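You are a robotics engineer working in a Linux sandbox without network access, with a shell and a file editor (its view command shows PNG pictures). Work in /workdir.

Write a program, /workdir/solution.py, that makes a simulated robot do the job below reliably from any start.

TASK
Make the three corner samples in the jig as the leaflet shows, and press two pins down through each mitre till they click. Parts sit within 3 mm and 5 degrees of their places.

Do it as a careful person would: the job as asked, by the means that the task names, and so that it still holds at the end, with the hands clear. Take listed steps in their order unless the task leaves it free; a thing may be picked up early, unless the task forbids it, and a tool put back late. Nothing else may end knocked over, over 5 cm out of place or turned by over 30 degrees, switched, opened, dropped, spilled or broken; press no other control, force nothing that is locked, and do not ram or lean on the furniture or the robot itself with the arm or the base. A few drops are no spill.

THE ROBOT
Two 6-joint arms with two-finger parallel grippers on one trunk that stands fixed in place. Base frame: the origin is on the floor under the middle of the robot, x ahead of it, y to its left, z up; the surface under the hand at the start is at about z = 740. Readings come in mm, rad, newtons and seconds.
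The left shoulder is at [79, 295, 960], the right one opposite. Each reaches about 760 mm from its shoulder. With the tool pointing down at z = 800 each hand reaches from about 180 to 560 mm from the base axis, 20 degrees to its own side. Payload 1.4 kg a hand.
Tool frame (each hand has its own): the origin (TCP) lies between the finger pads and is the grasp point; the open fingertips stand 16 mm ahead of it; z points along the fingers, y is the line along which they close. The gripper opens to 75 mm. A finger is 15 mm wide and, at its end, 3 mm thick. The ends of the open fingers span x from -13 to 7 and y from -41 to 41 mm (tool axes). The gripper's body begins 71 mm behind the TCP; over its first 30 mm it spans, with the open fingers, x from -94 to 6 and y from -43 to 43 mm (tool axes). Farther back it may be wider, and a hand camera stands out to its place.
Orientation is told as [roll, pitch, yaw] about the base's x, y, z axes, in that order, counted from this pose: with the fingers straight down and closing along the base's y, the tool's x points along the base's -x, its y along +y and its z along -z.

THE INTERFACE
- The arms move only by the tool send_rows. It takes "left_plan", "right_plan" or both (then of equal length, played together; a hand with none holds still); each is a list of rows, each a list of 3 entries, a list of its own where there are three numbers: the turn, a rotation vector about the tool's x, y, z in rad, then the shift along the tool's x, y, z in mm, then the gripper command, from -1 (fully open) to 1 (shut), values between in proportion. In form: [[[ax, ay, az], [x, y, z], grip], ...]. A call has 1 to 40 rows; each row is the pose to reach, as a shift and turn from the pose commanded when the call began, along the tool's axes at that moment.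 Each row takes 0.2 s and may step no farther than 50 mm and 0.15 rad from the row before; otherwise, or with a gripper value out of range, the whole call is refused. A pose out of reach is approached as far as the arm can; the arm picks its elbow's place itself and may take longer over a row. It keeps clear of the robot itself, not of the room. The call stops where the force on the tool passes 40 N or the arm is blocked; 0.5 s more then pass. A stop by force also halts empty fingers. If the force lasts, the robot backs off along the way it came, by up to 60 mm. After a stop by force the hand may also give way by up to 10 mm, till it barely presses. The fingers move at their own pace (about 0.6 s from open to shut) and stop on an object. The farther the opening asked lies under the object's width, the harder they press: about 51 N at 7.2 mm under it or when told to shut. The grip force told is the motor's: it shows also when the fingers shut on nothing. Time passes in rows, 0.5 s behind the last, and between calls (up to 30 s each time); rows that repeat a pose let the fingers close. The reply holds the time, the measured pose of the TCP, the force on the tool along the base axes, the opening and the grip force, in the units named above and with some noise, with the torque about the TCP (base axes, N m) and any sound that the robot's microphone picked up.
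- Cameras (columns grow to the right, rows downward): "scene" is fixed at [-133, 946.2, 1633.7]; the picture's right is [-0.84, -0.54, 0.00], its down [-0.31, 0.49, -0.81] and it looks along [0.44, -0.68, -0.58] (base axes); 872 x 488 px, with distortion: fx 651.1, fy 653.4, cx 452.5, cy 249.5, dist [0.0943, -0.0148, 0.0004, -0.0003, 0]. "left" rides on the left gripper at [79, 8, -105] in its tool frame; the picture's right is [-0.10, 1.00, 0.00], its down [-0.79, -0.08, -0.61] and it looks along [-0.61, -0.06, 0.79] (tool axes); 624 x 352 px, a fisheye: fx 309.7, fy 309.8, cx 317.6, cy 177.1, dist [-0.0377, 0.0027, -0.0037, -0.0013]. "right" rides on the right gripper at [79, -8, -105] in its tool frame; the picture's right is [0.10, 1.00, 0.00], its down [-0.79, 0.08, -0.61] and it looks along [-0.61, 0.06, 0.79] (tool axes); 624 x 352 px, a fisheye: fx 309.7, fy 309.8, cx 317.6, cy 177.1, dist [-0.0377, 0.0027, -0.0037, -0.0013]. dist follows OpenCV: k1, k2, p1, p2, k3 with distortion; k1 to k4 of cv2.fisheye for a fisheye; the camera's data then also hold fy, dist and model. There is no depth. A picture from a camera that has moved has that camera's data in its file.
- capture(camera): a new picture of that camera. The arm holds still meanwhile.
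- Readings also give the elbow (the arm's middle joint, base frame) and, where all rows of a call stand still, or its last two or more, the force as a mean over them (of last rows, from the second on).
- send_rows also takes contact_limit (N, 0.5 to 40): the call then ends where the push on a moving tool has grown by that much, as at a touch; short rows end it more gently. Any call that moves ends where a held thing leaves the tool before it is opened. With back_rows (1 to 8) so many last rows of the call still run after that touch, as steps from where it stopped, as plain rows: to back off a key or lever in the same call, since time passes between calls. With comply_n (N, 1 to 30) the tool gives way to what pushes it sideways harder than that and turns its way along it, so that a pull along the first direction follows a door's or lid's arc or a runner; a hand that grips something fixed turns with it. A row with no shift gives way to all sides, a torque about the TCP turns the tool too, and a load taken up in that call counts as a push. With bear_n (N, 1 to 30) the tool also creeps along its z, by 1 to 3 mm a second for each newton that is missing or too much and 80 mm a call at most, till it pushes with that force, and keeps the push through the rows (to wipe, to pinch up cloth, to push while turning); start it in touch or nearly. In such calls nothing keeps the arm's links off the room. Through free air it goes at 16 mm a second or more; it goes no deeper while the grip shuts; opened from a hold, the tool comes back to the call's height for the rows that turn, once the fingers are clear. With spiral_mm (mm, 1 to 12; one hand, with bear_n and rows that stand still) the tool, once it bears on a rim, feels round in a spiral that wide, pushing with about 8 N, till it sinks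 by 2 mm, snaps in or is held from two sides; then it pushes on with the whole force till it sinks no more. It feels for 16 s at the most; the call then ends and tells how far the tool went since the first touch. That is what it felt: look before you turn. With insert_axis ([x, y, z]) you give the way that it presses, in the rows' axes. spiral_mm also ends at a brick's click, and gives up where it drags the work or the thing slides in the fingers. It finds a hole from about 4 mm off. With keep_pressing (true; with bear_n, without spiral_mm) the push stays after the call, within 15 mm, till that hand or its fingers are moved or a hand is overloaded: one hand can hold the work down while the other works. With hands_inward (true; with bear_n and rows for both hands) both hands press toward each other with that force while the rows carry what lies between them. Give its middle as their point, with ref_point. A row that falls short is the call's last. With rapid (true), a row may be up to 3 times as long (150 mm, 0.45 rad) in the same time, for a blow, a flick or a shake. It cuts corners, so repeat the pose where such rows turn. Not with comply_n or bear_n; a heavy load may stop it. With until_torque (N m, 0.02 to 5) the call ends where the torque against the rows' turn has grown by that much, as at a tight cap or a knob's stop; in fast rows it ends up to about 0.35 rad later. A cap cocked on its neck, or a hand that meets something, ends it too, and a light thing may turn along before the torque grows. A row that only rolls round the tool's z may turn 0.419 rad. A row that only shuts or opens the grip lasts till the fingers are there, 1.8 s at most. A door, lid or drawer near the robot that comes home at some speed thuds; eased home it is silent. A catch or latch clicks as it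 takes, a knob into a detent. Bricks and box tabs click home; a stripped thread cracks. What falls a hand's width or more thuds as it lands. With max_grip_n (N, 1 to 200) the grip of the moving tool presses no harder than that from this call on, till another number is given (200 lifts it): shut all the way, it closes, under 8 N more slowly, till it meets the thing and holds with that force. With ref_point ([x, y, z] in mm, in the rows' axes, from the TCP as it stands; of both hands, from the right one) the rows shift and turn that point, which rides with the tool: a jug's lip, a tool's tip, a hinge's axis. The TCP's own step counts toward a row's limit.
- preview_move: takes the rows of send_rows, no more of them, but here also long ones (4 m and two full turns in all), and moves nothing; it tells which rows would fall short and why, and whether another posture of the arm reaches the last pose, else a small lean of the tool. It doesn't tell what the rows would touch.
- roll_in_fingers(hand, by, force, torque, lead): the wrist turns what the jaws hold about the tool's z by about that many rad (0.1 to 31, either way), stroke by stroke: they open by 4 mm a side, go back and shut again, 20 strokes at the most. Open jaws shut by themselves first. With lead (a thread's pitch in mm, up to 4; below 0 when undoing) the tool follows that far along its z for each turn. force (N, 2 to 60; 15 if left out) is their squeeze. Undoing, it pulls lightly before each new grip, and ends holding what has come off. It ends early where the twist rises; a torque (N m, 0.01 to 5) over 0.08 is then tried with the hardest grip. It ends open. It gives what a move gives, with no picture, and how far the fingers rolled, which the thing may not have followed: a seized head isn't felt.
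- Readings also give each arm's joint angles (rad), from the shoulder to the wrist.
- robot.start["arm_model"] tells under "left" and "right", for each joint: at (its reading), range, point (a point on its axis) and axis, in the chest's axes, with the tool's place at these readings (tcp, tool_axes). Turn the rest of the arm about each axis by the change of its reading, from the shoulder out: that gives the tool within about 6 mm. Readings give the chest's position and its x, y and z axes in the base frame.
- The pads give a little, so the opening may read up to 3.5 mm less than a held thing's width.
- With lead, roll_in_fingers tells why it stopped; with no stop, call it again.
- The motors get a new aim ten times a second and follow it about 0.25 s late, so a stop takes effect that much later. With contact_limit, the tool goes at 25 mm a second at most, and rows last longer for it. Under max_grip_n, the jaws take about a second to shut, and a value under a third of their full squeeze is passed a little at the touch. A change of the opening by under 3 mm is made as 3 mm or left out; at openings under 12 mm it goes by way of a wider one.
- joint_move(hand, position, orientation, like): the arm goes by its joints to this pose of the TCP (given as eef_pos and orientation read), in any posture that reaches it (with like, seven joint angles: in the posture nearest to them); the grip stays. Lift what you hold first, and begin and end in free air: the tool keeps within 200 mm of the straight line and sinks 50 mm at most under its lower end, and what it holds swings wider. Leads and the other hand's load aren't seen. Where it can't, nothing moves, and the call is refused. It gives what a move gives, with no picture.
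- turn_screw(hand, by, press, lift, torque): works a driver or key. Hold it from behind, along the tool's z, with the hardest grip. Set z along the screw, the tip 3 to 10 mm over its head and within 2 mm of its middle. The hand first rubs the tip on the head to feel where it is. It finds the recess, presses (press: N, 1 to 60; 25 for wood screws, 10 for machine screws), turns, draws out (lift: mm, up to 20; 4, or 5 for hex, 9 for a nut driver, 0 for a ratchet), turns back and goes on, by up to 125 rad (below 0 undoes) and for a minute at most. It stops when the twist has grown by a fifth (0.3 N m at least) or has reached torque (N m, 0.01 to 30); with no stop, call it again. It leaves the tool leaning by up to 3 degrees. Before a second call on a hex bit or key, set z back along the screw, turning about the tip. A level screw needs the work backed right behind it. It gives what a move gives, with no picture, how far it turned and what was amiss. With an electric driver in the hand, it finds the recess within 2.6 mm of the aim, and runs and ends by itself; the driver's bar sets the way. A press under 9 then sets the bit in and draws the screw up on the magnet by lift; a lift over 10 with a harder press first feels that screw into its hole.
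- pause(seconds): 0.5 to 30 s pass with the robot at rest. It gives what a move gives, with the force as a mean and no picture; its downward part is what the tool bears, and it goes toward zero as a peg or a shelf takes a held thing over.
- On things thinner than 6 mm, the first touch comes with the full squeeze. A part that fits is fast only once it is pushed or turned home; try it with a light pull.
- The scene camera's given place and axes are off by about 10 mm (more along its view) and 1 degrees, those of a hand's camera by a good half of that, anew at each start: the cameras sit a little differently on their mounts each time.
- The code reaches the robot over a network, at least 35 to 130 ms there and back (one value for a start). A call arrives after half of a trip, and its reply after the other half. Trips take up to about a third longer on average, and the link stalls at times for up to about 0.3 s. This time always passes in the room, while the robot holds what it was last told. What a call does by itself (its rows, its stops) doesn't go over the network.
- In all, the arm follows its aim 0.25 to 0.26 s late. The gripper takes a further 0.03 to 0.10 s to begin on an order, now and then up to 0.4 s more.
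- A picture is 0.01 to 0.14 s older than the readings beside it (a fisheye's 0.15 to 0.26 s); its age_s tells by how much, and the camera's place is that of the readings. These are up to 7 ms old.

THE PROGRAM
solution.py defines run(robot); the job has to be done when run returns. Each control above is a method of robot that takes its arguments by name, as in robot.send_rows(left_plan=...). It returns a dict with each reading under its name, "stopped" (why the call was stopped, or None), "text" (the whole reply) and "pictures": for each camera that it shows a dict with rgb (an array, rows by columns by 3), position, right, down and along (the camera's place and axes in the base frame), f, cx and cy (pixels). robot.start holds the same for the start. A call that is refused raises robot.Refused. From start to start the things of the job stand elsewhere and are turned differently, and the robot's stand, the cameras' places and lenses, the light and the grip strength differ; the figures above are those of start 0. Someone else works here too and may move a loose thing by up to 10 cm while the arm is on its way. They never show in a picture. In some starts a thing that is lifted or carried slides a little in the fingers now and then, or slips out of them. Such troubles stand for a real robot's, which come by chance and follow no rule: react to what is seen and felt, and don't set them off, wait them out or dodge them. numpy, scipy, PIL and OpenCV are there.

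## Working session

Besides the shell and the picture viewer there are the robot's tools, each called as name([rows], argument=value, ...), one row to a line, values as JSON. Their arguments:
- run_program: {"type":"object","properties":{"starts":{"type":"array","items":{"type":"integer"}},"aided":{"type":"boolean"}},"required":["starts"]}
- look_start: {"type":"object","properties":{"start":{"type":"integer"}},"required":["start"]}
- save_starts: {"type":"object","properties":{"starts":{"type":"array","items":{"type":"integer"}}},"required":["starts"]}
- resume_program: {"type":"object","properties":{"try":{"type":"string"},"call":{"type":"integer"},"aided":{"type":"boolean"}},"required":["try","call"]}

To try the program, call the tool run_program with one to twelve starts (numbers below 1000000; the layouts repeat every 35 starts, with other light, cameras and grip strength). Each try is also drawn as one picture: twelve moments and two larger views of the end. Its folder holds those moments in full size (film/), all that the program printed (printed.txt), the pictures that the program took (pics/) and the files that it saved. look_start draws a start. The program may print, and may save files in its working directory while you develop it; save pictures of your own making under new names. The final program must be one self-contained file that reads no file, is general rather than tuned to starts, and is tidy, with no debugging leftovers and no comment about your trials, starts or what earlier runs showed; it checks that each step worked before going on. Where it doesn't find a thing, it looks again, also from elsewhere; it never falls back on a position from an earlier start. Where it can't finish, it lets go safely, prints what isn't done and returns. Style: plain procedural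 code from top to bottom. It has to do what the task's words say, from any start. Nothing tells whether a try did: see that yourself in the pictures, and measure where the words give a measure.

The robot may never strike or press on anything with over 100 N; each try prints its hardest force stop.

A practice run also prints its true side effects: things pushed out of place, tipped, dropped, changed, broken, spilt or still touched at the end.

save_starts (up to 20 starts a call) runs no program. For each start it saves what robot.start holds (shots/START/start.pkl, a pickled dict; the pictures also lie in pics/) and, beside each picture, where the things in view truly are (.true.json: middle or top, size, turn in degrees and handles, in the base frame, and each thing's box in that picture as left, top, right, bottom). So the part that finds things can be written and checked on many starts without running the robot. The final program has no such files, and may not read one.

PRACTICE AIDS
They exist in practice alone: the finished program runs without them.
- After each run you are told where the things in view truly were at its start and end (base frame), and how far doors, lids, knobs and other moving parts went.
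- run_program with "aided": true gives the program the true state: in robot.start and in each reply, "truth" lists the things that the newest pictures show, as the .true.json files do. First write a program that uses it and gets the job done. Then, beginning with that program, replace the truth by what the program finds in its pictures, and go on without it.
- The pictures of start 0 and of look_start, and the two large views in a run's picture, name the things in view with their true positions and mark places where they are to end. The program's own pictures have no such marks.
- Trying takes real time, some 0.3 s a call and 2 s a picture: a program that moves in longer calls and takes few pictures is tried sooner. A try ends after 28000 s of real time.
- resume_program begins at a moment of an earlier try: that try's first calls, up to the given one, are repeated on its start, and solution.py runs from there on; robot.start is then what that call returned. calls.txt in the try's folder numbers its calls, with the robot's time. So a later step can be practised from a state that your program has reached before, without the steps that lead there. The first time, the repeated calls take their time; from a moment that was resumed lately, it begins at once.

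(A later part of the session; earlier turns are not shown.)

```bash
cd /workdir; cat src/a_geom.py src/c_models.py src/d_arm.py
```

```text
"""Makes three mitred corner samples in the pinning jig and pins them.

Lengths are in mm. The world frame is the job board's: its origin is the middle of the board's top, x points away
from the robot and y to the robot's left. Every picture of a hand's camera is matched against a solid model of the
board, which tells where the hand truly is; legs and pins are measured in the same pictures.
"""
import cv2
import numpy as np
from scipy.ndimage import correlate, gaussian_filter, map_coordinates, median_filter
from scipy.spatial import ConvexHull
from scipy.spatial.transform import Rotation

S = {}  # all that the program knows about the robot and the job
HANDS = ('left', 'right')
SIDE = {'left': 1.0, 'right': -1.0}
OTHER = {'left': 'right', 'right': 'left'}
EYE = np.eye(4)
UP = np.array([0.0, 0.0, 1.0])


# ---------------------------------------------------------------- poses

def rot_x(a):
    c, s = np.cos(a), np.sin(a)
    return np.array([[1, 0, 0], [0, c, -s], [0, s, c]])


def rot_y(a):
    c, s = np.cos(a), np.sin(a)
    return np.array([[c, 0, s], [0, 1, 0], [-s, 0, c]])


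def rot_z(a):
    c, s = np.cos(a), np.sin(a)
    return np.array([[c, -s, 0], [s, c, 0], [0, 0, 1]])


def rot_vec(w):
    return cv2.Rodrigues(np.array(w, float))[0]


def vec_of(R):
    return Rotation.from_matrix(R).as_rotvec()


def pose(R, p=(0, 0, 0)):
    T = np.eye(4)
    T[:3, :3], T[:3, 3] = R, p
    return T


def shift(p):
    return pose(np.eye(3), p)


def inv(T):
    return pose(T[:3, :3].T, -T[:3, :3].T @ T[:3, 3])


def apply(T, P):
    return np.asarray(P, float) @ T[:3, :3].T + T[:3, 3]


def twist(x):
    return pose(rot_vec(x[3:]), x[:3])


def untwist(T):
    return np.r_[T[:3, 3], vec_of(T[:3, :3])]


def nudged(T, x):
    """T shifted by x[:3] and turned about its own origin by x[3:], both in the outer axes."""
    return pose(rot_vec(x[3:]) @ T[:3, :3], T[:3, 3] + x[:3])


def offset(T, base):
    """The x with nudged(base, x) == T."""
    return np.r_[T[:3, 3] - base[:3, 3], vec_of(T[:3, :3] @ base[:3, :3].T)]


def turned_about(point, w):
    R = rot_vec(w)
    return pose(R, point - R @ point)


def norm(v):
    return np.linalg.norm(v, axis=-1)


def unit(v):
    v = np.asarray(v, float)
    return v / (norm(v)[..., None] + 1e-12)


def grid(*axes):
    return np.stack(np.meshgrid(*axes, indexing='ij'), -1).reshape(-1, len(axes))


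def firmness(*spread):
    return np.diag(1 / np.array(spread, float) ** 2)


# ---------------------------------------------------------------- the arms' geometry

DOWN = np.diag([-1.0, 1.0, -1.0])
JOINT_LOW = np.array([-2.583, -1.536, 0.40, -1.536, 0.035, -2.059])
JOINT_HIGH = np.array([3.019, 2.059, 3.054, 1.536, 3.107, 2.059])
TCP_FROM_WRIST = np.array([44, 0, 166.3])


def tool_pose(p, yaw=0.0, pitch=0.0):
    """Fingers down, leant away from the robot by pitch and then turned about the vertical by yaw."""
    return pose(rot_z(yaw) @ rot_y(-pitch) @ DOWN, p)


def chain(hand, q):
    """The tool's pose in the base frame, and a point on each joint's axis with that axis."""
    s = -SIDE[hand]
    A = rot_z(s * q[0])
    foot = np.array([60, -s * 300, 960.0])
    shoulder = foot + A @ [20, 0, 0]
    elbow = shoulder + A @ rot_y(q[1]) @ [0, 0, 264]
    cuff = elbow + A @ rot_y(q[1] + q[2] - np.pi / 2) @ [245, 0, 60]
    D = A @ rot_y(q[1] + q[2] + q[3] - np.pi)
    wrist = cuff + D @ [0, 0, -74]
    F = D @ rot_x(-s * (q[4] - np.pi / 2))
    R = F @ rot_z(-s * q[5]) @ DOWN
    axes = np.array([s * A[:, 2], A[:, 1], A[:, 1], A[:, 1], -s * D[:, 0], -s * F[:, 2]])
    return pose(R, wrist + R @ TCP_FROM_WRIST), np.array([foot, shoulder, elbow, cuff, wrist, wrist]), axes


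def forward(hand, q):
    return chain(hand, q)[0]


def inverse(hand, T):
    """Joint angles for tool poses in the base frame. Where the arm is too short, the elbow's is out of range."""
    s, M, fore = -SIDE[hand], T[..., :3, :3] @ DOWN, np.hypot(245, 60)
    x, y, z = np.moveaxis(T[..., :3, 3] - T[..., :3, :3] @ TCP_FROM_WRIST - [60, -s * 300, 960], -1, 0)
    heading = np.arctan2(y, x)
    aside = np.cos(heading)[..., None] * M[..., 1, :] - np.sin(heading)[..., None] * M[..., 0, :]
    lean = np.arctan2(np.cos(heading) * M[..., 0, 2] + np.sin(heading) * M[..., 1, 2], M[..., 2, 2])
    x, z = np.hypot(x, y) + 74 * np.sin(lean) - 20, z + 74 * np.cos(lean)
    r = np.clip(np.hypot(x, z), 20, 263.999 + fore)
    q1 = np.arctan2(x, z) - np.arccos((r * r + 264 ** 2 - fore ** 2) / (2 * r * 264))
    q2 = np.arccos((r * r - 264 ** 2 - fore ** 2) / (2 * 264 * fore)) + np.arctan2(60, 245)
    return np.stack([s * heading, q1, q2, lean + np.pi - q1 - q2, np.pi / 2 + s * np.arcsin(aside[..., 2] * 0.999999),
                     -s * np.arctan2(aside[..., 0], aside[..., 1])], -1)


def joint_margins(q):
    return np.minimum(q - JOINT_LOW, JOINT_HIGH - q)


def jacobian(hand, q, point=(0, 0, 0)):
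    """How a point of the tool moves, and the tool turns, with each joint (base axes)."""
    T, points, axes = chain(hand, q)
    return np.vstack([np.cross(axes, apply(T, point) - points).T, axes.T])


def gravity_torques(hand, q):
    T, points, axes = chain(hand, q)
    centres = np.array([points[1:3].mean(0), points[2:4].mean(0), points[3], points[4], apply(T, [-40, 0, -100])])
    weights = np.outer([1.4, 1.0, 0.45, 0.4, 0.65], -9.81e-3 * UP)
    return np.array([axes[j] @ np.cross(centres - points[j], weights)[max(j - 1, 0):].sum(0) for j in range(6)])


# ---------------------------------------------------------------- the things of the job

LEG_COLOURS = ('red', 'grey', 'black')
STATION_Y = {'red': -125.0, 'grey': 0.0, 'black': 125.0}
BEADS = {'red': 'gold', 'grey': 'grey', 'black': 'silver'}
LEG_AXES = {'upright': [0, 1, 2], 'lying': [0, 2, 1]}  # the axes along its thickness, its width and its length
JIG_X = 60.4
POCKET_RIM, CHANNEL_RIM, SAMPLE_TOP = 56.4, 98.7, 111.5
HOLES_Y = (43.0, 34.0)  # along a lying leg, from its middle
PIN_PLACES = [np.array([-60.0, 100.0 - 40 * k, 25.0]) for k in range(6)]  # the tops of their heads
PIN_LENGTH = 25.0
BEVELS = {'red': 2.0, 'grey': 0.8, 'black': 0.8}


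def wall(axis, a0, a1, inner, outer, z0, z1):
    """A wall along an axis, with a lead-in on its inner side."""
    lead = inner + 2.1 * np.sign(outer - inner)
    return prism(axis, a0, a1, [(inner, z0), (outer, z0), (outer, z1), (lead, z1), (inner, z1 - 2.3)])


def board_body():
    wood = [box(-71.8, -47.6, -112.2, 112.2, 0, 11.6)]
    for x, inward in ((6.1, 1), (114.4, -1)):
        for s in (1, -1):
            wood += [box(x, x + 30.3 * inward, 204.2 * s, 198.9 * s, 0, 5.7),
                     box(x, x + 5.3 * inward, 198.9 * s, 173.9 * s, 0, 5.7)]
    for x, y in ((-90, 300), (-5, 370), (80, 335)):
        for s in (1, -1):
            wood += [wall(0, x - 17.4, x + 17.4, y + 15.1 * s, y + 23.1 * s, 0, 21.8),
                     wall(1, y - 15.1, y + 15.1, x + 9.4 * s, x + 17.4 * s, 0, 21.8),
                     wall(1, -368.2, -290.5, x + 0.4 + 9.4 * s, x + 0.4 + 17.4 * s, 0, 24.7)]
        wood += [wall(0, x - 9, x + 9.8, -360.2, -368.2, 0, 24.7), box(x - 9, x + 9.8, -360.2, -290.5, 0, 7.1),
                 box(x + 2.3, x + 9.8, -360.2, -290.5, 7.1, 13.4)]
    flat = [(box(-164.5, 164.5, -429.6, 429.6, -9, 0), 'blue'), (box(-215, 420, -440, 440, -40, -9), 'green')]
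    return make_body(flat + [(corners, 'wood') for corners in wood])


def jig_body():
    x, half, outer = JIG_X, 9.43, 17.4
    wood, patches = [box(15.5, 104.7, -194.9, 194.9, 0, 11.4)], []
    for colour, y in STATION_Y.items():
        wood += [wall(0, x - outer, x + outer, y + 50.3, y + 58.2, 11.4, POCKET_RIM),
                 box(x - outer, x + outer, y - 57.9, y + 19.7, 11.4, 81.4),
                 box(x + 1.95, x + half, y - 50, y + 19.7, 81.4, 87.3),
                 wall(0, x - half, x + half, y - 50, y - 57.9, 81.4, CHANNEL_RIM)]
        for s in (1, -1):
            wood += [wall(1, y + 19.7, y + 50.3, x + half * s, x + outer * s, 11.4, POCKET_RIM),
                     wall(1, y - 57.9, y + 19.7, x + half * s, x + outer * s, 81.4, CHANNEL_RIM)]
        patches.append((box(20.5, 36.5, y - 25, y + 15, 11.4, 11.7), 'black' if colour == 'black' else colour + ' patch'))
    return make_body([(corners, 'wood') for corners in wood] + patches)


def leg_body(kind, colour):
    """A leg about its middle, with the axes that it has in the jig."""
    order, bevel = LEG_AXES[kind], BEVELS[colour]
    profile = ([(0, 0), (23.8, 0), (23.8, 15.4), (20, 17.9), (bevel, 17.9), (0, 17.9 - bevel)],
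               [(23.8, 7.5), (29.8, 7.5), (29.8, 11), (23.8, 15.4)])  # (from the outer face, from the back)
    body = make_body([(np.array([(9 - v, 15 - u, a) for u, v in part for a in (-50, 50 - u)])[:, order], colour)
                      for part in profile], step=2.5)
    back, outer, end = np.moveaxis(body['planes'][:, :, order], -1, 0)
    if colour == 'red':
        body['material'][(back > 0.9) | (outer < -0.9)] = MATERIAL['brown']
    body['material'][0, (back[0] < -0.7) & (outer[0] < -0.4)] = MATERIAL[BEADS[colour]]
    body['material'][np.abs(end) > 0.5] = MATERIAL['cut']
    return body


def seat(leg):
    """Where a leg belongs."""
    y = STATION_Y[leg['colour']]
    middle = (JIG_X, y + 35, SAMPLE_TOP - 50) if leg['kind'] == 'upright' else (JIG_X, y, SAMPLE_TOP - 15)
    return S['jig'] @ shift(middle)


def finger_body(side):
    # Each section: z, the near and the far edge's x, the pad's y at those edges, and the back's y.
    sections = [(16, 6.5, -5.9, 0, 0, 2.8), (-10.7, 6.4, -28.5, 0, 0.7, 7.6), (-40.7, 6.5, -56.3, 1.4, 2.8, 20),
                (-53, 6.8, -80, 2, 3.6, 23.2)]
    rings = [np.array([(near, a, z), (near, back, z), (far, b, z), (far, b + 0.7 * (back - a), z)]) * [1, side, 1]
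             for z, near, far, a, b, back in sections]
    return dict(make_body([(np.vstack(pair), 'hand') for pair in zip(rings, rings[1:])], step=2.5), **{'outline only': True})


def build_models():
    S['board body'], S['jig body'] = board_body(), jig_body()
    S['leg body'] = {(kind, colour): leg_body(kind, colour) for kind in ('upright', 'lying') for colour in LEG_COLOURS}
    S['finger body'] = {side: finger_body(side) for side in (1, -1)}
    S['root body'] = {side: make_body([(box(-94, 9, 2 * side, 25 * side, -75, -53.01), 'hand')], 8) for side in (1, -1)}
    S['palm body'] = make_body([(box(-96, 14, -50, 50, -100, -66), 'hand')], 8)
    S['pin body'] = make_body([(box(-2, 2, -2, 2, -PIN_LENGTH, 0), 'hand')])
    S['housing body'] = make_body([(box(*sides), 'hand') for sides in (
        (-99, 14, -52, 52, -104, -53), (-81, -7, -37, 37, -205, -104), (14, 65, -16, 16, -122, -94),
        (61, 105, -26, 26, -134, -88))], 12)
    S['shelf body'] = make_body([(box(-200, 150, -420, 420, 600, 905), 'hand')], 12)
    S['room body'] = make_body([(box(-215, 700, -900, 900, -60, -9), 'green'), (box(-215, 0, 495, 680, -9, 25), 'green'),
                                (prism(1, -220, 220, [(225, -9), (430, -9), (430, 256), (350, 256)]), 'wood')], 12)
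    S['unseen body'] = make_body([(box(-215, 260, -470, 520, -9, 100), 'green')])
    S['grasps'] = {kind: leg_grasps(kind) for kind in LEG_AXES}


def hand_items(T, gap):
    """The fingers, their roots and the palm of a tool at T."""
    return [(S[part][side], T @ shift((0, side * gap / 2, 0))) for part in ('finger body', 'root body')
            for side in (1, -1)] + [(S['palm body'], T)]


# ---------------------------------------------------------------- where the hands truly are

ERROR_SPREAD = np.r_[0.05, [0.03] * 5, 30, 30, 10, [0.015] * 2, 0.002, 0.002, 0.02, 0.02, [3] * 3, [0.01] * 3, [0.008] * 6,
                     [0.0015] * 6]
LOCAL_SPREAD = np.array([0.6, 0.6, 0.6, 0.002, 0.002, 0.002])
PICTURE_SPREAD = np.array([0.2, 0.2, 0.2, 0.0007, 0.0007, 0.0007])


def error_terms(hand, q, lag):
    """How joint offsets, the stand, sag, the tool's seat, gearing and play each would displace the tool."""
    T, points, _ = chain(hand, q)
    J, R, zero = jacobian(hand, q), T[:3, :3], np.zeros((3, 3))
    stand = np.block([[np.eye(3), np.cross(np.eye(3), T[:3, 3] - points[0]).T], [zero, np.eye(3)]])
    return np.hstack([J, stand[:, :5], (J * gravity_torques(hand, q))[:, 1:5], np.block([[R, zero], [zero, R]]),
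                      J * (q - [0, 0.5, 1.5, 1, 1.57, 0]), J * np.tanh(lag / 0.004)]) * ERROR_SPREAD


def error_links(arm, q, terms):
    """Covariance between the error at q and the errors seen so far."""
    near = np.exp(-0.5 * (norm(arm['seen q'] - q) / 0.4) ** 2)
    return terms @ arm['seen terms'].T + np.kron(near, np.diag(LOCAL_SPREAD ** 2))


def learn_error(hand, T, noise):
    """Takes in that the tool was seen at T with this covariance (base axes)."""
    arm = S[hand]
    arm['seen'].append((arm['q'], error_terms(hand, arm['q'], arm['lag']), offset(S['board'] @ T, forward(hand, arm['q'])), noise))
    if len(arm['seen']) > 60:
        apart = norm(arm['seen q'][:, None] - arm['seen q']) + np.tril(np.full((60, 60), np.inf))
        del arm['seen'][apart[:-8].min(1).argmin()]
    arm['seen q'], arm['seen terms'] = np.array([s[0] for s in arm['seen']]), np.vstack([s[1] for s in arm['seen']])
    K = np.vstack([error_links(arm, q, terms) for q, terms, _, _ in arm['seen']])
    for k, seen in enumerate(arm['seen']):
        K[6 * k:6 * k + 6, 6 * k:6 * k + 6] += seen[3] + np.diag(PICTURE_SPREAD ** 2)
    arm['seen inverse'] = np.linalg.inv(K)
    arm['seen weights'] = arm['seen inverse'] @ np.concatenate([s[2] for s in arm['seen']])
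    arm['stand'] = shift(-(arm['seen weights'] @ arm['seen terms'] * ERROR_SPREAD)[6:9]) @ S['board']


def error_at(hand, q, lag=np.zeros(6)):
    arm = S[hand]
    return error_links(arm, q, error_terms(hand, q, lag)) @ arm['seen weights'] if arm['seen'] else np.zeros(6)


def error_doubt(hand):
    """Covariance of the tool's present true pose (base axes)."""
    arm = S[hand]
    terms = error_terms(hand, arm['q'], arm['lag'])
    doubt = terms @ terms.T + np.diag(LOCAL_SPREAD ** 2 + PICTURE_SPREAD ** 2)
    if arm['seen']:
        links = error_links(arm, arm['q'], terms)
        doubt -= links @ arm['seen inverse'] @ links.T
    return doubt


def tool_at(hand, q, lag=np.zeros(6)):
    return inv(S['board']) @ nudged(forward(hand, q), error_at(hand, q, lag))


def tool_now(hand):
    return tool_at(hand, S[hand]['q'], S[hand]['lag'])


def joints_for(hand, T):
    """The joint readings at which the tool truly is at T; None if there are none."""
    goal = S['board'] @ T
    q = inverse(hand, goal)
    for _ in range(3 if q[2] < 0.9 else 2):
        q = inverse(hand, nudged(goal, -error_at(hand, q)))
    return q if joint_margins(q).min() > 0.03 else None


def world_items():
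    items = [(S['board body'], EYE), (S['jig body'], S['jig'])]
    return items + [(leg['body'], leg['pose']) for leg in S['legs'] if leg['pose'] is not None]


def carried_items(hand, T):
    arm = S[hand]
    return hand_items(T, arm['gap']) + ([(arm['holds']['body'], T @ arm['grasp'])] if arm['holds'] else [])


def seen_from(camera, items):
    view = inv(camera)
    return [(body, view @ T) for body, T in items]


def blueness(picture):
    """About 1 where the picture has the board's colour, about -1 elsewhere."""
    logs = np.log(picture['soft'] + 10)
    blue = logs[..., 2] - logs[..., 1]
    return np.clip((blue - np.percentile(blue[logs.mean(2) > 4], 93) + 0.14) / 0.06, -1, 1).astype(np.float32)


def align_roughly(picture, camera, own, span):
    """Turns the camera till the board's blue lies where the picture is blue."""
    uv = grid(np.arange(6, 620, 7.0), np.arange(4, 350, 7.0))
    rays = pixel_rays(picture, uv)
    free = in_frame(picture, uv) & (cast(own, rays)[1] < 0)
    rays, seen = rays[free], sample(blueness(picture), uv[free])
    rows, columns = np.arange(-60, 410, 4.0), np.arange(-60, 690, 4.0)
    wide = pixel_rays(picture, grid(rows, columns)[:, ::-1])
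    for reach, n in ((span, 11), (span / 4, 7)):
        due = cast(seen_from(camera, world_items()), wide)[2] == MATERIAL['blue']
        due = cv2.GaussianBlur(2 * due.reshape(len(rows), -1).astype(np.float32) - 1, (0, 0), 0.8)
        turns = grid(*[np.linspace(-reach, reach, n)] * 3)
        scores = [(sample(due, (project(picture, rays @ rot_vec(w).T) + 60) / 4) * seen).mean() - 0.3 * w @ w for w in turns]
        camera = camera @ pose(rot_vec(turns[np.argmax(scores)]))
    return camera


def capture(camera):
    return prepared(S['robot'].capture(camera=camera)['pictures'][camera])


def locate(hand, picture):
    """Finds the camera's true pose from the board and the jig in the picture, and learns the arm's error from it."""
    arm = S[hand]
    mount, expected = arm['mount'], tool_now(hand)
    picture['own'] = own = seen_from(mount, carried_items(hand, EYE))
    axes = np.kron(np.eye(2), (S['board'] @ expected)[:3, :3])
    doubt = axes.T @ error_doubt(hand) @ axes
    blur = np.sqrt(np.trace(doubt[:3, :3]) / 200 ** 2 + np.trace(doubt[3:, 3:])) * picture['f']
    world = world_items()

    def views(T):
        return [(picture, seen_from(T @ mount, world) + own, (0, 1))]

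    best = None
    for span in (0, 0.11) if blur < 10 else (0.11, 0.2):
        if span:
            start = align_roughly(picture, expected @ mount, own, span) @ inv(mount)
            fit = refine(start, views, firmness(15, 15, 15, 0.05, 0.05, 0.05), (20, 10, 6, 3))
        else:
            fit = refine(expected, views, np.linalg.inv(9 * doubt), (10, 5, 3) if blur > 2.5 else (5, 3))
        if best is None or fit['score'] > best['score'] + 0.05:
            best = fit
        if best['score'] > 0.42 or best['due'] < 25:
            break
    picture['located'] = best['score'] > 0.36 and best['due'] > 25
    if picture['located']:
        learn_error(hand, best['pose'], axes @ np.linalg.inv(best['gained'] / 8 + firmness(50, 50, 50, 0.2, 0.2, 0.2)) @ axes.T)
    picture['fit'], picture['hand'] = best, hand
    picture['tool'] = best['pose'] if picture['located'] else expected
    picture['pose'] = picture['tool'] @ mount
    return picture


def look(hand):
    return locate(hand, capture(hand))


def find_mount(hand, shots):
    """How the camera sits on its gripper, from the fingers' outlines in (picture, gap) pairs."""
    def views(mount):
        return [(picture, seen_from(mount, hand_items(EYE, gap)), (0, 1)) for picture, gap in shots]

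    return refine(S[hand]['told mount'], views, firmness(3.5, 3.5, 6.5, 0.006, 0.006, 0.006), (30, 16, 8, 4, 3))


def find_board(pictures):
    """The board's pose in the base frame, roughly, from where the hands' cameras see its blue and its wood."""
    spots, seen = [], []
    for hand, picture in pictures.items():
        uv = grid(np.arange(6, 620, 9.0), np.arange(4, 350, 9.0))
        rays = pixel_rays(picture, uv)
        down = rays @ picture['told'][:3, :3].T
        use = in_frame(picture, uv) & (down[:, 2] < -0.35)
        use &= cast(seen_from(S[hand]['mount'], hand_items(EYE, S[hand]['gap'])), rays)[1] < 0
        eye = picture['told'][:3, 3]
        spots.append((eye + down[use] * (755 - eye[2]) / down[use, 2:])[:, :2])
        logs = np.log(sample(picture['soft'], uv[use]) + 10)
        seen.append(np.c_[sample(blueness(picture), uv[use]), np.clip((logs[:, 0] - logs[:, 2] - 0.3) / 0.15, 0, 1)])
    spots, seen = np.vstack(spots), np.vstack(seen)
    cells = grid(np.arange(-500, 501, 5.0), np.arange(-700, 701, 5.0), [3.0])
    wood = np.any([((cells > low) & (cells < high)).all(1) for body in (S['board body'], S['jig body'])
                   for low, high in zip(body['low'], body['high'])], 0)
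    blue = (np.abs(cells[:, :2]) < [165, 430]).all(1) & ~wood
    behind_jig = (np.abs(cells[:, :2] - [160, 0]) < [60, 230]).all(1)
    due = np.c_[np.where(blue, 1, -1), np.where(wood, 3, -3 * blue)] * ~behind_jig[:, None]
    due = cv2.GaussianBlur(due.reshape(201, 281, 2).astype(np.float32), (0, 0), 1.5)
    best = np.array([480.0, 0.0, 0.0])
    for reach, counts in (((220, 360, 0.3), (23, 31, 7)), ((24, 30, 0.06), (7, 7, 7))):
        tries = best + grid(*[np.linspace(-r, r, n) for r, n in zip(reach, counts)])
        scores = [(sample(due, (((spots - (x, y)) @ rot_z(yaw)[:2, :2] + (500, 700)) / 5)[:, ::-1]) * seen).sum()
                  for x, y, yaw in tries]
        best = tries[np.argmax(scores)]
    return pose(rot_z(best[2]), (best[0], best[1], 749))


# ---------------------------------------------------------------- moving the arms

STIFFNESS = np.array([80.0, 80.0, 80.0, 11.0, 11.0, 11.0])  # N m per rad
SLIDING_LAG = np.array([0.0028, 0.014, 0.009, 0.009, 0.005, 0.006])  # a joint comes to rest this far behind its aim
LEAST_SLIP = np.array([0.0012, 0.005, 0.003, 0.005, 0.003, 0.003])
SLIP_SPREAD = np.array([0.0012, 0.003, 0.0025, 0.004, 0.002, 0.002])


def take_readings(reply):
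    S['reply'] = reply
    for hand in HANDS:
        arm = S[hand]
        T = pose(Rotation.from_euler('xyz', reply[hand + '_orientation']).as_matrix() @ DOWN, reply[hand + '_eef_pos'])
        q = np.delete(reply[hand + '_joint angles'], 2)
        scale = np.array([1 / 0.08] * 3 + [1 / 0.0004] * 3)  # the pose is told more finely than the joints are
        A = np.vstack([jacobian(hand, q) * scale[:, None], np.eye(6) / 0.0005])
        arm['q'] = q + np.linalg.lstsq(A, np.r_[offset(T, forward(hand, q)) * scale, np.zeros(6)], rcond=None)[0]
        arm['gap'], arm['squeeze'] = reply[hand + '_finger_gap'], reply[hand + '_finger_force']
        arm['force'] = np.array(reply.get(hand + '_mean force') or reply[hand + '_ft_force'])
        arm.setdefault('aim', arm['q'])
        arm['lag'] = arm['aim'] - arm['q']


def rows_for(hand, aims):
    back, grip = inv(forward(hand, S[hand]['aim'])), 1 - S[hand]['opening'] / 37.5
    steps = [untwist(back @ forward(hand, q)) for q in aims]
    return [[step[3:].tolist(), step[:3].tolist(), grip] for step in steps]


def send(hand, aims, **options):
    """Sends joint aims, one a row. Tells whether all of them ran."""
    for k in range(0, len(aims), 40):
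        part = aims[k:k + 40]
        reply = S['robot'].send_rows(**{hand + '_plan': rows_for(hand, part)}, **options)
        S[hand]['aim'] = part[-1]
        take_readings(reply)
        if reply['stopped'] or 'short' in reply['text'] or 'out of reach' in reply['text']:
            note('  STOP', hand, reply['stopped'], extra(), tool_now(hand)[:3, 3])
            S[hand].update(aim=S[hand]['q'], stopped=True)
            return False
    return True


def between(hand, a, b, step, turn=0.11):
    """Evenly spaced joint angles after a, up to b."""
    probes = [forward(hand, q) for q in np.linspace(a, b, 5)]
    moves = np.array([offset(y, x) for x, y in zip(probes, probes[1:])])
    n = int(np.ceil(4 * max(norm(moves[:, :3]).max() / step, norm(moves[:, 3:]).max() / turn, 1e-6)))
    return list(np.linspace(a, b, n + 1)[1:])


def follow(hand, path, extra=0.0):
    """Runs through joint angles, with each joint's aim leading by its friction's lag, and comes to rest."""
    arm = S[hand]
    lead, last, aims = arm['lag'].copy(), arm['q'].copy(), []
    for q in path:
        moving = np.abs(q - last) > 0.0015
        lead = np.where(moving, np.sign(q - last) * SLIDING_LAG, lead)
        last = np.where(moving, q, last)
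        aims.append(np.clip(last + lead + extra, JOINT_LOW - [0, 0, 0.1, 0, 0, 0], JOINT_HIGH))
    rows = [q for a, b in zip([arm['aim']] + aims, aims) for q in between(hand, a, b, 45, 0.14)]
    return send(hand, rows + rows[-1:])


def set_gap(hand, opening, **options):
    S[hand]['opening'] = opening
    return send(hand, [S[hand]['aim']] * 4, **options)


def line(hand, goal, step=10.0):
    """Joint angles along the straight way from the tool's present pose to the goal; None if part is out of reach."""
    start = tool_now(hand)
    way = offset(goal, start)
    n = int(np.ceil(max(norm(way[:3]) / step, norm(way[3:]) / 0.06, 1e-6)))
    path = [joints_for(hand, nudged(start, way * k / n)) for k in range(1, n + 1)]
    return None if any(q is None for q in path) else path


def board_jacobian(hand, point):
    return np.kron(np.eye(2), S['board'][:3, :3].T) @ jacobian(hand, S[hand]['q'], point)


def settle(hand, goal, point, within, tries, slope=UP):
    """Brings a point of the tool to where it is with the tool at goal, within (across the slope, in height, in turn).

    The joints stick and slip, so each try moves only those that promise most and leaves the others at ease.
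    """
    arm, urge, metric = S[hand], np.zeros(6), np.eye(6)
    metric[:2, 2] = -slope[:2]
    metric /= np.repeat(within, (2, 1, 3))[:, None]
    choices = grid(*[(False, True)] * 6)[1:]
    for _ in range(tries):
        miss = metric @ offset(goal @ shift(point), tool_now(hand) @ shift(point))
        if max(norm(miss[:2]), abs(miss[2]), norm(miss[3:])) < 1:
            break
        J = metric @ board_jacobian(hand, point)
        steps = np.linalg.solve((J.T @ J) * choices[:, None] * choices[..., None] + np.eye(6), ((J.T @ miss) * choices)[..., None])[..., 0]
        steps = np.sign(steps) * np.maximum(np.abs(steps), LEAST_SLIP) * choices
        step = steps[np.argmin(norm(miss - steps @ J.T) ** 2 + choices @ (norm(J.T) * SLIP_SPREAD) ** 2)]
        before = arm['q']
        urge = np.where(urge * step > 0, urge, 0)
        send(hand, between(hand, arm['aim'], before + step + np.sign(step) * SLIDING_LAG + urge, 45, 0.14))
        urge = np.where((arm['q'] - before) * step < 0.35 * step ** 2, urge + np.sign(step) * 0.6 * LEAST_SLIP, 0)


def begin(robot):
    S.clear()
    S.update(robot=robot, jig=EYE, pins=list(PIN_PLACES), seeking=True, pinned=[])
    build_models()
    S['legs'] = [{'kind': kind, 'colour': colour, 'body': S['leg body'][kind, colour], 'pose': None, 'seated': False,
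                  'last seen': None} for kind in LEG_AXES for colour in LEG_COLOURS]
    S['holes'] = {(colour, k): np.array([JIG_X, STATION_Y[colour] + y, SAMPLE_TOP])
                  for k, y in enumerate(HOLES_Y) for colour in LEG_COLOURS}
    for hand in HANDS:
        S[hand] = {'seen': [], 'holds': None, 'opening': 75.0, 'stopped': False}
    take_readings(robot.start)
    pictures = {hand: prepared(robot.start['pictures'][hand]) for hand in HANDS}
    for hand, picture in pictures.items():
        S[hand]['told mount'] = inv(forward(hand, S[hand]['q'])) @ picture['told']
        S[hand]['mount'], S[hand]['lens'] = find_mount(hand, [(picture, S[hand]['gap'])])['pose'], picture
        S[hand]['open view'] = open_view(hand)
    S['board'] = find_board(pictures)
    for hand, picture in pictures.items():
        locate(hand, picture)


def jump(hand, q):
    """Goes to joint angles by the robot's own joint move, which also renews what is known of the arm's aim."""
    T = forward(hand, q)
    try:
        reply = S['robot'].joint_move(hand=hand, position=T[:3, 3].tolist(),
                                      orientation=Rotation.from_matrix(T[:3, :3] @ DOWN).as_euler('xyz').tolist())
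    except S['robot'].Refused as reason:
        note('  REFUSED', reason)
        return
    S[hand].update(aim=q, stopped=bool(reply['stopped']))
    take_readings(reply)
```

```bash
cd /workdir; cat src/e_plan.py src/g_legs.py
```

```text
# ---------------------------------------------------------------- keeping clear of things

def missing_legs():
    return [leg for leg in S['legs'] if leg['pose'] is None and all(S[hand]['holds'] is not leg for hand in HANDS)]


def obstacles(without=None):
    """All that stands in the room, in one set of solids."""
    items = [(S['board body'], EYE), (S['jig body'], S['jig']), (S['room body'], EYE), (S['shelf body'], inv(S['board']))]
    items += [(leg['body'], leg['pose']) for leg in S['legs'] if leg['pose'] is not None and leg is not without]
    items += [(S['pin body'], shift(top)) for top in S['pins'] if top is not None]
    items += [(S['unseen body'], EYE)] * S['seeking']
    corners = np.vstack([apply(T, body['corners']) for body, T in items])
    return {'planes': np.vstack([body['planes'][:, np.arange(8) % body['planes'].shape[1]] @ inv(T) for body, T in items]),
            'low': corners.min(1), 'high': corners.max(1), 'frame': np.vstack([apply(T, body['frame']) for body, T in items])}


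def clearance(world, items, far=10.0):
    """The least distance between the items and the world's solids, up to far."""
    least = far
    for body, T in items:
        points = apply(T, body['frame'])
        low, high = points.min(0) - far, points.max(0) + far
        near = ((world['high'] > low) & (world['low'] < high)).all(1)
        if near.any():
            others = world['frame'][world['frame'][:, 2] > low[2]]
            others = others[((others > low) & (others < high)).all(1)]
            least = min(least, depths(world['planes'][near], points).min(),
                        depths(body['planes'], apply(inv(T), others)).min(initial=far))
    return least


def hand_solids(T, gap):
    return hand_items(T, gap)[:2] + [(S['housing body'], T)]


def arm_clearance(world, hand, q):
    joints = apply(inv(S['board']), chain(hand, q)[1])
    return depths(world['planes'], np.vstack([np.linspace(joints[2], joints[3], 5), joints[4]])).min() - 50


def raised(hand, q, height):
    """Joint angles with the tool so much higher, and as much nearer as that takes."""
    T = forward(hand, q)
    inward = unit([60 - T[0, 3], 300 * SIDE[hand] - T[1, 3], 0])
    for pull in range(0, 200, 15):
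        higher = inverse(hand, shift(height * UP + pull * inward) @ T)
        if joint_margins(higher).min() > 0.02:
            return higher
    return q - [0, height / 450, 0, 0, 0, 0]


def route(hand, goal):
    """Joint angles from here to the goal, low but clear of all that is known."""
    arm, world = S[hand], obstacles()

    def room(q):
        T = tool_at(hand, q)
        held = [(arm['holds']['body'], T @ arm['grasp'])] if arm['holds'] else []
        return min(clearance(world, hand_solids(T, arm['gap']) + held, 30), arm_clearance(world, hand, q))

    ends = [(forward(hand, q)[:3, 3], room(q)) for q in (arm['q'], goal)]
    best = -np.inf, None
    for rise, fall in sorted(grid(*[[0, 40, 90, 160]] * 2).tolist(), key=sum):
        corners = [arm['q'], raised(hand, arm['q'], rise), raised(hand, goal, fall), goal]
        path = [q for a, b in zip(corners, corners[1:]) for q in between(hand, a, b, 22, 0.12)]
        spare = np.inf
        for q in path:
            place = forward(hand, q)[:3, 3]
            spare = min(spare, room(q) - min([28] + [0.7 * free - 1 + 0.12 * norm(place - end) for end, free in ends]))
            if spare < min(best[0], 0):
                break
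        if spare > best[0]:
            best = spare, path
        if spare >= 0:
            break
    return best[1]


# ---------------------------------------------------------------- choosing grasps

PAD = np.array([0.5, 0.0, 11.0])  # the point of the pads that is set on a leg
BACK_OFF = shift((0, 0, -45))
MOVE_COST = 3.0


def leg_grasps(kind):
    """Tool poses in a leg's frame, with the width that is gripped and a cost."""
    thick, wide, long = np.eye(3)[LEG_AXES[kind]]
    spots = [(thick, wide, w * wide + a * long, 17.8, 0.15 * (w > 5) + (a / 70) ** 2)
             for w in (10, 2) for a in range(-40, 31, 10) if a < 26 + w]
    spots += [(wide, thick, t * thick + a * long, 29.8, 0.3 + (a / 70) ** 2) for t in (-2, 2) for a in (-35, -20, -5, 10)]
    corners = S['leg body'][kind, 'red']['corners'].reshape(-1, 3)
    grasps = []
    for closing, other, spot, width, cost in spots:
        for angle in np.radians(np.arange(0, 360, 10)):
            z = np.cos(angle) * long + np.sin(angle) * other
            if ((corners - spot) @ z).min() > -56:
                for y in (closing, -closing):
                    R = np.column_stack([np.cross(y, z), y, z])
                    grasps.append((pose(R, spot - R @ PAD), width, cost))
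    return dict(zip(('pose', 'width', 'cost'), map(np.array, zip(*grasps))))


def posture_cost(q):
    """Grows as the arm stretches out, the wrist rolls aside or a joint nears its stop."""
    tight = np.maximum(0.35 - joint_margins(q), 0) / 0.25
    return (tight ** 2).sum(-1) + np.maximum(1.15 - q[..., 2], 0) ** 2 * 1.5 + 0.4 * (q[..., 4] - np.pi / 2) ** 2


def tools_at(place, grasps):
    """The tool's poses for grasps of a leg at a place; a skew turns each about its pads."""
    T = place['pose'] @ grasps
    pads = T[..., :3, :3] @ PAD + T[..., :3, 3]
    T[..., :3, :3] = place.get('skew', np.eye(3)) @ T[..., :3, :3]
    T[..., :3, 3] = pads - T[..., :3, :3] @ PAD
    return T


def rough_costs(place, grasps):
    """For each hand and grasp at a place: a cost by lean and posture, endless where it clearly cannot be had."""
    T = tools_at(place, grasps['pose'])
    costs = np.full((2, len(T)), np.inf, np.float32)
    lowest = (T[:, 2, :3] @ S['housing body']['corners'][:, :8].reshape(-1, 3).T).min(1) + T[:, 2, 3]
    tips = T[:, 2, 3] + 16 * T[:, 2, 2] - 6 * np.abs(T[:, 2, 0]) - np.abs(T[:, 2, 1]) * (grasps['width'] / 2 + 5)
    usable = np.nonzero((T[:, 2, 2] < 0.05) & (np.abs(T[:, 2, 1]) < 0.8) & (np.minimum(lowest, tips) > place['floor']))[0]
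    lean = np.arccos(np.clip(-T[usable, 2, 2], -1, 1))
    for k, hand in enumerate(HANDS):
        q = inverse(hand, S[hand]['stand'] @ T[usable])
        cost = place['cost'] + grasps['cost'][usable] + 0.7 * lean ** 2 + posture_cost(q) + 0.25
        costs[k, usable] = np.where(joint_margins(q).min(1) > -0.05, cost, np.inf)
    return costs.ravel()


def true_cost(world, leg, place, hand, T, width):
    """What posture and nearness to things add at this tool pose; endless if the tool cannot come, grip and go."""
    way = [joints_for(hand, shift(step) @ T) for step in place['way']] + [joints_for(hand, T @ BACK_OFF)]
    q = joints_for(hand, T)
    if q is None or any(other is None for other in way) or arm_clearance(world, hand, q) < 0:
        return np.inf
    opening = width + place['spread']
    poses = [(T @ shift((0, 0, -back)), opening) for back in (0, 15, 30, 45)] + [(T, width)]
    free = 10.0
    for tool, gap in poses + [(shift(step) @ T, width) for step in place['way']]:
        free = min(free, clearance(world, hand_solids(tool, gap)))
        if free < 1.0:
            return np.inf
    return max(map(posture_cost, way + [q])) - posture_cost(inverse(hand, S[hand]['stand'] @ T)) + (max(7 - free, 0) / 5) ** 2


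def seat_places(leg):
    """Ways to leave a leg in its seat. An upright slides down the rest of its pocket by itself. Where the arm is too
    short to hold a lying leg level, that is set askew in the mouth of its channel, as deep as it goes."""
    if leg['kind'] == 'upright':
        return [{'pose': shift(lift * UP) @ seat(leg), 'cost': 0.05 * (lift - 20), 'spread': 9, 'floor': POCKET_RIM,
                 'way': [(0, 3, 52 - lift), (-40, 8, 58 - lift)], 'seat': True} for lift in (20, 26, 31)]
    places = []
    for tilt, extra in grid(np.radians([0, 3, 5.5, 8, 11, 14, 17, 20, 24, 28]), [0, 2]):
        x = min(9.3 - 9 * np.cos(tilt) - 8.8 * np.sin(tilt), 0)
        lift = extra + max((8.9 / np.cos(tilt) - 9.43 - x) / np.tan(tilt + 1e-6), 0)
        places.append({'pose': seat(leg) @ pose(rot_y(-tilt), (x, 0, lift)), 'cost': 12 * tilt + 0.2 * extra, 'spread': 9, 'tilt': tilt,
                       'floor': CHANNEL_RIM, 'way': [(0, 1.5, 21 - lift), (-30, 1.5, 27 - lift)], 'seat': True})
    return places


def start_places(leg, skewed):
    """The leg where it is. Jaws that come askew straighten it as they shut, which lets the arm reach farther."""
    long = leg['pose'][:3, LEG_AXES[leg['kind']][2]]
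    skews = grid([0, 0.25, -0.25, 0.5, -0.5] if abs(long[2]) < 0.5 else [0], [0, 0.3, -0.3, 0.55, -0.55])
    lift = 50 if leg['kind'] == 'upright' and norm((leg['pose'] - seat(leg))[:2, 3]) < 10 else 25
    return [{'pose': leg['pose'], 'skew': rot_z(yaw) @ rot_vec(long * roll), 'cost': (2 + 8 * np.hypot(roll, yaw)) * bool(roll or yaw),
             'spread': 14 + 30 * np.hypot(roll, yaw), 'floor': -9, 'way': [(0, 0, lift)]} for roll, yaw in (skews if skewed else skews[:1])]


def resting_places(leg, world, R):
    """Free places on the board where the leg can be set down to be gripped anew: on its square end, or as it lies."""
    standing = np.eye(3) if leg['kind'] == 'upright' else rot_x(np.pi / 2)
    up = np.eye(3)[np.abs(R[2]).argmax()] * np.sign(R[2, np.abs(R[2]).argmax()])
    level = rot_vec(unit(np.cross(R @ up, UP)) * np.arccos(np.clip(R[2] @ up, -1, 1))) @ R
    places = []
    for R in [standing] + [level] * int(standing[2] @ up < 0.5):
        height = -(leg['body']['frame'] @ R[2]).min()
        for x, y in np.vstack([grid([-120], np.arange(-240, 241, 60)), grid([-30, 50], [-245, 240])]):
            for yaw in np.radians(np.arange(0, 360, 30)):
                T = pose(rot_z(yaw) @ R, (x, y, height))
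                if clearance(world, [(leg['body'], shift((0, 0, 8)) @ T)], 8) > 7:
                    places.append({'pose': T, 'cost': 0.0, 'spread': 14, 'floor': 0, 'way': [(0, 0, 25)]})
    return places


def cheapest_moves(costs, starts, goals):
    """The cheapest chain of (place, grasp, next place) from the first rows of costs to the next ones, by way of the rest."""
    ahead = np.full(len(costs), np.inf, np.float32)
    ahead[starts:starts + goals] = 0
    layers = []
    for _ in range(1 if len(costs) == starts + goals else 4):
        carry = costs + ahead[:, None]
        total = costs + carry.min(0) + MOVE_COST
        layers.append((carry, total))
        ahead = total.min(1)
        first = ahead[:starts].copy()
        ahead[:starts], ahead[starts:starts + goals] = np.inf, 0
        if first.min() < MOVE_COST * (len(layers) + 1) + 2:
            break
    place, moves = first.argmin(), []
    for carry, total in layers[::-1]:
        if not starts <= place < starts + goals:
            grasp = total[place].argmin()
            moves.append((place, grasp, carry[:, grasp].argmin()))
            place = moves[-1][2]
    return first.min(), moves


def plan_move(leg):
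    """The next move that brings the leg toward its seat: hand, grasp, width, from where and to where. None if none does."""
    grasps, world, seats = S['grasps'][leg['kind']], obstacles(leg), seat_places(leg)
    count, found = len(grasps['cost']), None
    for skewed, by_rests in ((False, False), (False, True), (True, True)):
        starts = start_places(leg, skewed)
        places = starts + seats + (resting_places(leg, world, leg['pose'][:3, :3]) if by_rests else [])
        costs = np.array([rough_costs(place, grasps) for place in places])
        columns = np.nonzero(np.isfinite(costs).sum(0) > 1)[0]
        costs, checked = costs[:, columns], set()
        while len(columns):
            total, moves = cheapest_moves(costs, len(starts), len(seats))
            unchecked = {(place, grasp) for a, grasp, b in moves for place in (a, b)} - checked
            if total == np.inf or not unchecked:
                break
            for place, grasp in unchecked:
                k, g = divmod(columns[grasp], count)
                T = tools_at(places[place], grasps['pose'][g])
                costs[place, grasp] += true_cost(world, leg, places[place], HANDS[k], T, grasps['width'][g]) - 0.25
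            checked |= unchecked
        if len(columns) and total < np.inf:
            k, g = divmod(columns[moves[0][1]], count)
            found = {'hand': HANDS[k], 'grasp': grasps['pose'][g], 'width': grasps['width'][g], 'from': places[moves[0][0]],
                     'to': places[moves[0][2]], 'cost': total, 'moves': len(moves), 'checked': len(checked)}
            if total < 2 * MOVE_COST + 2.5 or by_rests:
                break
    return found


def destination(hand, wanted):
    """The wanted place if the leg, as it now sits in the fingers, can be put there; else the best other one, if any."""
    arm, leg, world = S[hand], S[hand]['holds'], obstacles()
    grasp = {'pose': inv(arm['grasp'])[None], 'width': np.array([arm['width']]), 'cost': np.zeros(1)}

    def cost(place):
        return true_cost(world, leg, place, hand, place['pose'] @ grasp['pose'][0], arm['width'])

    if wanted and cost(wanted) < np.inf:
        return wanted
    note('  other destination')
    places = seat_places(leg) * bool(wanted and 'seat' in wanted)
    places += [dict(place, cost=20.0) for place in resting_places(leg, world, (tool_now(hand) @ arm['grasp'])[:3, :3])]
    rough = [rough_costs(place, grasp)[HANDS.index(hand)] for place in places]
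    return next((places[k] for k in np.argsort(rough) if rough[k] < np.inf and cost(places[k]) < np.inf), None)


# ---------------------------------------------------------------- getting about

def travel(hand, q):
    """Goes to joint angles on a way that is clear of things. After a stop, the arm first regains its bearings."""
    arm = S[hand]
    if arm['stopped']:
        follow(hand, between(hand, arm['q'], raised(hand, arm['q'], 60), 20))
        jump(hand, arm['q'])
    return follow(hand, route(hand, q))


def move_to(hand, T):
    q = joints_for(hand, T)
    return q is not None and travel(hand, q)


def slide_to(hand, T, step=10.0):
    path = line(hand, T, step)
    return path is not None and follow(hand, path)


def rise(hand):
    """Takes the hand up over the highest leg, while one is sought and might stand anywhere."""
    low = 150 - tool_now(hand)[2, 3]
    if low > 15 and S['seeking']:
        follow(hand, between(hand, S[hand]['q'], raised(hand, S[hand]['q'], low), 20))


def parked(hand):
    return inverse(hand, tool_pose((250, 430 * SIDE[hand], 1020), 0.5 * SIDE[hand]))


def park(hand):
    if np.abs(parked(hand) - S[hand]['q']).max() > 0.1:
        rise(hand)
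        travel(hand, parked(hand))


# ---------------------------------------------------------------- handling the legs

def fit_leg(leg, T, pictures, spread, reaches):
    """Refines a leg's pose T in located pictures; spread is its doubt along and about the board's axes."""
    others = [item for item in world_items() if item[0] is not leg['body']]
    backdrops = [seen_from(picture['pose'], others) + picture['own'] for picture in pictures]
    axes = np.kron(np.eye(2), T[:3, :3])

    def views(X):
        return [(picture, seen_from(picture['pose'], [(leg['body'], X)]) + backdrop, (0,))
                for picture, backdrop in zip(pictures, backdrops)]

    return refine(T, views, axes.T @ firmness(*spread) @ axes, reaches)


def fit_grasp(hand, picture, grasp):
    """Refines the held leg's pose in the tool's frame."""
    arm = S[hand]
    backdrop = seen_from(picture['pose'], world_items()) + seen_from(arm['mount'], hand_items(EYE, arm['gap']))
    axes = np.kron(np.eye(2), grasp[:3, :3])

    def views(X):
        return [(picture, seen_from(arm['mount'], [(arm['holds']['body'], X)]) + backdrop, (0,))]

    return refine(grasp, views, axes.T @ firmness(2, 0.4, 2, 0.01, 0.04, 0.01) @ axes, (10, 5, 3))


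def still_held(hand):
    """Tells whether the leg is still in the fingers, and measures how it sits there: it may have slid."""
    arm = S[hand]
    if arm['gap'] < 10:
        note('  LOST', arm['gap'], extra())
        arm['holds']['last seen'], arm['holds'] = tool_now(hand)[:3, 3], None
        return False
    picture = look(hand)
    fit = fit_grasp(hand, picture, arm['grasp'])
    if fit['score'] < 0.85 * arm['grasp score'] or norm(offset(fit['pose'], arm['grasp']) / np.repeat([2.5, 0.05], 3)) > 1:
        slid = [fit_grasp(hand, picture, shift((x, 0, z)) @ turned_about(PAD, (0, turn, 0)) @ arm['grasp'])
                for x, z, turn in grid([-8, 0, 8], [-4, 5], [-0.2, 0, 0.2])]
        note('  slid?', '%.2f' % fit['score'], '%.2f' % max(other['score'] for other in slid))
        fit = max([fit] + slid, key=lambda other: other['score'] + 0.06 * (other is fit))
    note('  grasp', DEV['n'], '%.2f %d' % (fit['score'], fit['due']), mm(offset(fit['pose'], arm['grasp'])))
    if fit['score'] > 0.3:
        arm['grasp'], arm['grasp score'] = fit['pose'], fit['score']
    return True


def between_pads(grasp):
    """A leg's pose in the tool's frame, once the pads have squared and centred it."""
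    k = np.abs(grasp[1, :3]).argmax()
    grasp = turned_about(PAD, np.cross(grasp[:3, k] * np.sign(grasp[1, k]), (0, 1, 0))) @ grasp
    return shift((0, -grasp[1, 3], 0)) @ grasp


def back_off(hand):
    T = tool_now(hand)
    return slide_to(hand, T @ BACK_OFF) or slide_to(hand, T @ shift((0, 0, -25)))


def pick(leg, move, fresh):
    """Grips a leg and lifts it. If it isn't there, its pose is forgotten; a fresh pose outweighs a poor close view."""
    hand, arm = move['hand'], S[move['hand']]
    arm['opening'], leg['last seen'] = move['width'] + move['from']['spread'], leg['pose'][:3, 3]
    T = tools_at(move['from'], move['grasp'])
    move_to(hand, T @ BACK_OFF)
    for _ in range(2):
        fit = fit_leg(leg, leg['pose'], [look(hand)], (3, 3, 0.3, 0.01, 0.01, 0.08), (12, 6, 3))
        note('  leg', DEV['n'], '%.2f %d' % (fit['score'], fit['due']), mm(offset(fit['pose'], leg['pose'])))
        if fit['score'] > 0.3:
            leg['pose'] = fit['pose']
        elif not fresh:
            slide_to(hand, T @ BACK_OFF)
            leg['pose'] = None
            return False
        T = tools_at(dict(move['from'], pose=leg['pose']), move['grasp'])
        slide_to(hand, T @ shift((0, 0, -14)))
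    slide_to(hand, T)
    settle(hand, T, PAD, (1.5, 1.2, 0.03), 6)
    grasp, leg['pose'] = inv(tool_now(hand)) @ leg['pose'], None
    set_gap(hand, 0.0)
    note('  gap', arm['gap'], mm(offset(tool_now(hand), T)))
    if abs(arm['gap'] - move['width'] + 1) > 3.5:
        set_gap(hand, move['width'] + move['from']['spread'])
        back_off(hand)
        return False
    arm.update({'holds': leg, 'grasp': between_pads(grasp), 'grasp score': 0.4, 'width': move['width']})
    slide_to(hand, shift(move['from']['way'][0]) @ T)
    return still_held(hand)


def carry_to(hand, T):
    return slide_to(hand, T @ inv(S[hand]['grasp']))


def lower(hand, place):
    """Lowers the held leg to its place from just above. Tells whether it got there."""
    arm, top = S[hand], place['way'][0][2] - 4
    above = shift((0, 1, top)) @ place['pose']
    carry_to(hand, above)
    foot = apply(arm['grasp'], (0, 0, -45 * (arm['holds']['kind'] == 'upright')))
    settle(hand, above @ inv(arm['grasp']), foot, (0.8 if 'seat' in place else 3, 1.5, 0.015), 8)
    note('  above', mm(offset(tool_now(hand) @ arm['grasp'], above)))
    for height in [top - 13] * (top > 25) + [-1.5]:
        carry_to(hand, shift(height * UP) @ place['pose'])
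        note('  down', height, mm(offset(tool_now(hand) @ arm['grasp'], place['pose'])), arm['force'])
        if (tool_now(hand) @ arm['grasp'])[2, 3] - place['pose'][2, 3] > height + 6:
            return False
    return True


def sits(leg, picture):
    """Tells whether the leg is seen all the way down in its seat. If it is seen near there, that becomes its pose."""
    free = fit_leg(leg, leg['pose'], [picture], (3, 3, 3, 0.05, 0.05, 0.05), (12, 6, 3))
    fits = [fit_leg(leg, shift(lift * UP) @ seat(leg), [picture], (0.4, 0.6, 2, 0.015, 0.01, 0.008), (8, 5, 3)) for lift in (0, 8, 16, 26)]
    best = max(fits + [free], key=lambda fit: fit['score'] + 0.08 * (fit is fits[0]))
    miss = offset(best['pose'], seat(leg))
    note('  sits', DEV['n'], np.array([fit['score'] for fit in fits + [free]]), mm(miss))
    leg['seated'] = best['score'] > 0.25 and norm(miss[:3]) < 3 and norm(miss[3:]) < 0.05
    leg['pose'] = seat(leg) if leg['seated'] else best['pose'] if best['score'] > 0.3 else None
    return leg['seated']


def put(hand, place):
    """Sets the held leg down at a place or, where that cannot be done, at a resting place."""
    arm, leg = S[hand], S[hand]['holds']
    for attempt in range(5):
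        place = destination(hand, place if attempt < 3 else None)
        if place is None:
            break
        for k, step in enumerate(place['way'][::-1]):
            (slide_to if k else move_to)(hand, shift(step) @ place['pose'] @ inv(arm['grasp']))
            if not still_held(hand):
                return
        reached = lower(hand, place)
        if not still_held(hand):
            return
        if reached:
            break
        carry_to(hand, shift(place['way'][0]) @ place['pose'])
    leg['pose'] = tool_now(hand) @ arm['grasp']
    leg['last seen'], arm['holds'] = leg['pose'][:3, 3], None
    set_gap(hand, arm['width'] + (place['spread'] if place else 14))
    back_off(hand)
    if place and 'seat' in place:
        sits(leg, look(hand))
    else:
        fit = fit_leg(leg, leg['pose'], [look(hand)], (3, 3, 3, 0.05, 0.05, 0.05), (12, 6, 3))
        note('  rests', DEV['n'], '%.2f %d' % (fit['score'], fit['due']), mm(offset(fit['pose'], leg['pose'])))
        leg['pose'] = at_rest(fit['pose']) if fit['score'] > 0.3 else None


def seat_leg(leg):
    """Brings a leg to its seat, by as many moves as that takes."""
    for _ in range(8):
        fresh = leg['pose'] is None
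        if fresh:
            find_again(leg)
        move = None if leg['pose'] is None else plan_move(leg)
        note(leg['kind'], leg['colour'], 't %.0f' % S['reply']['clock'], move and describe(leg, move))
        if move is None:
            return
        park(OTHER[move['hand']])
        if pick(leg, move, fresh):
            put(move['hand'], move['to'])
        if leg['seated']:
            return
```

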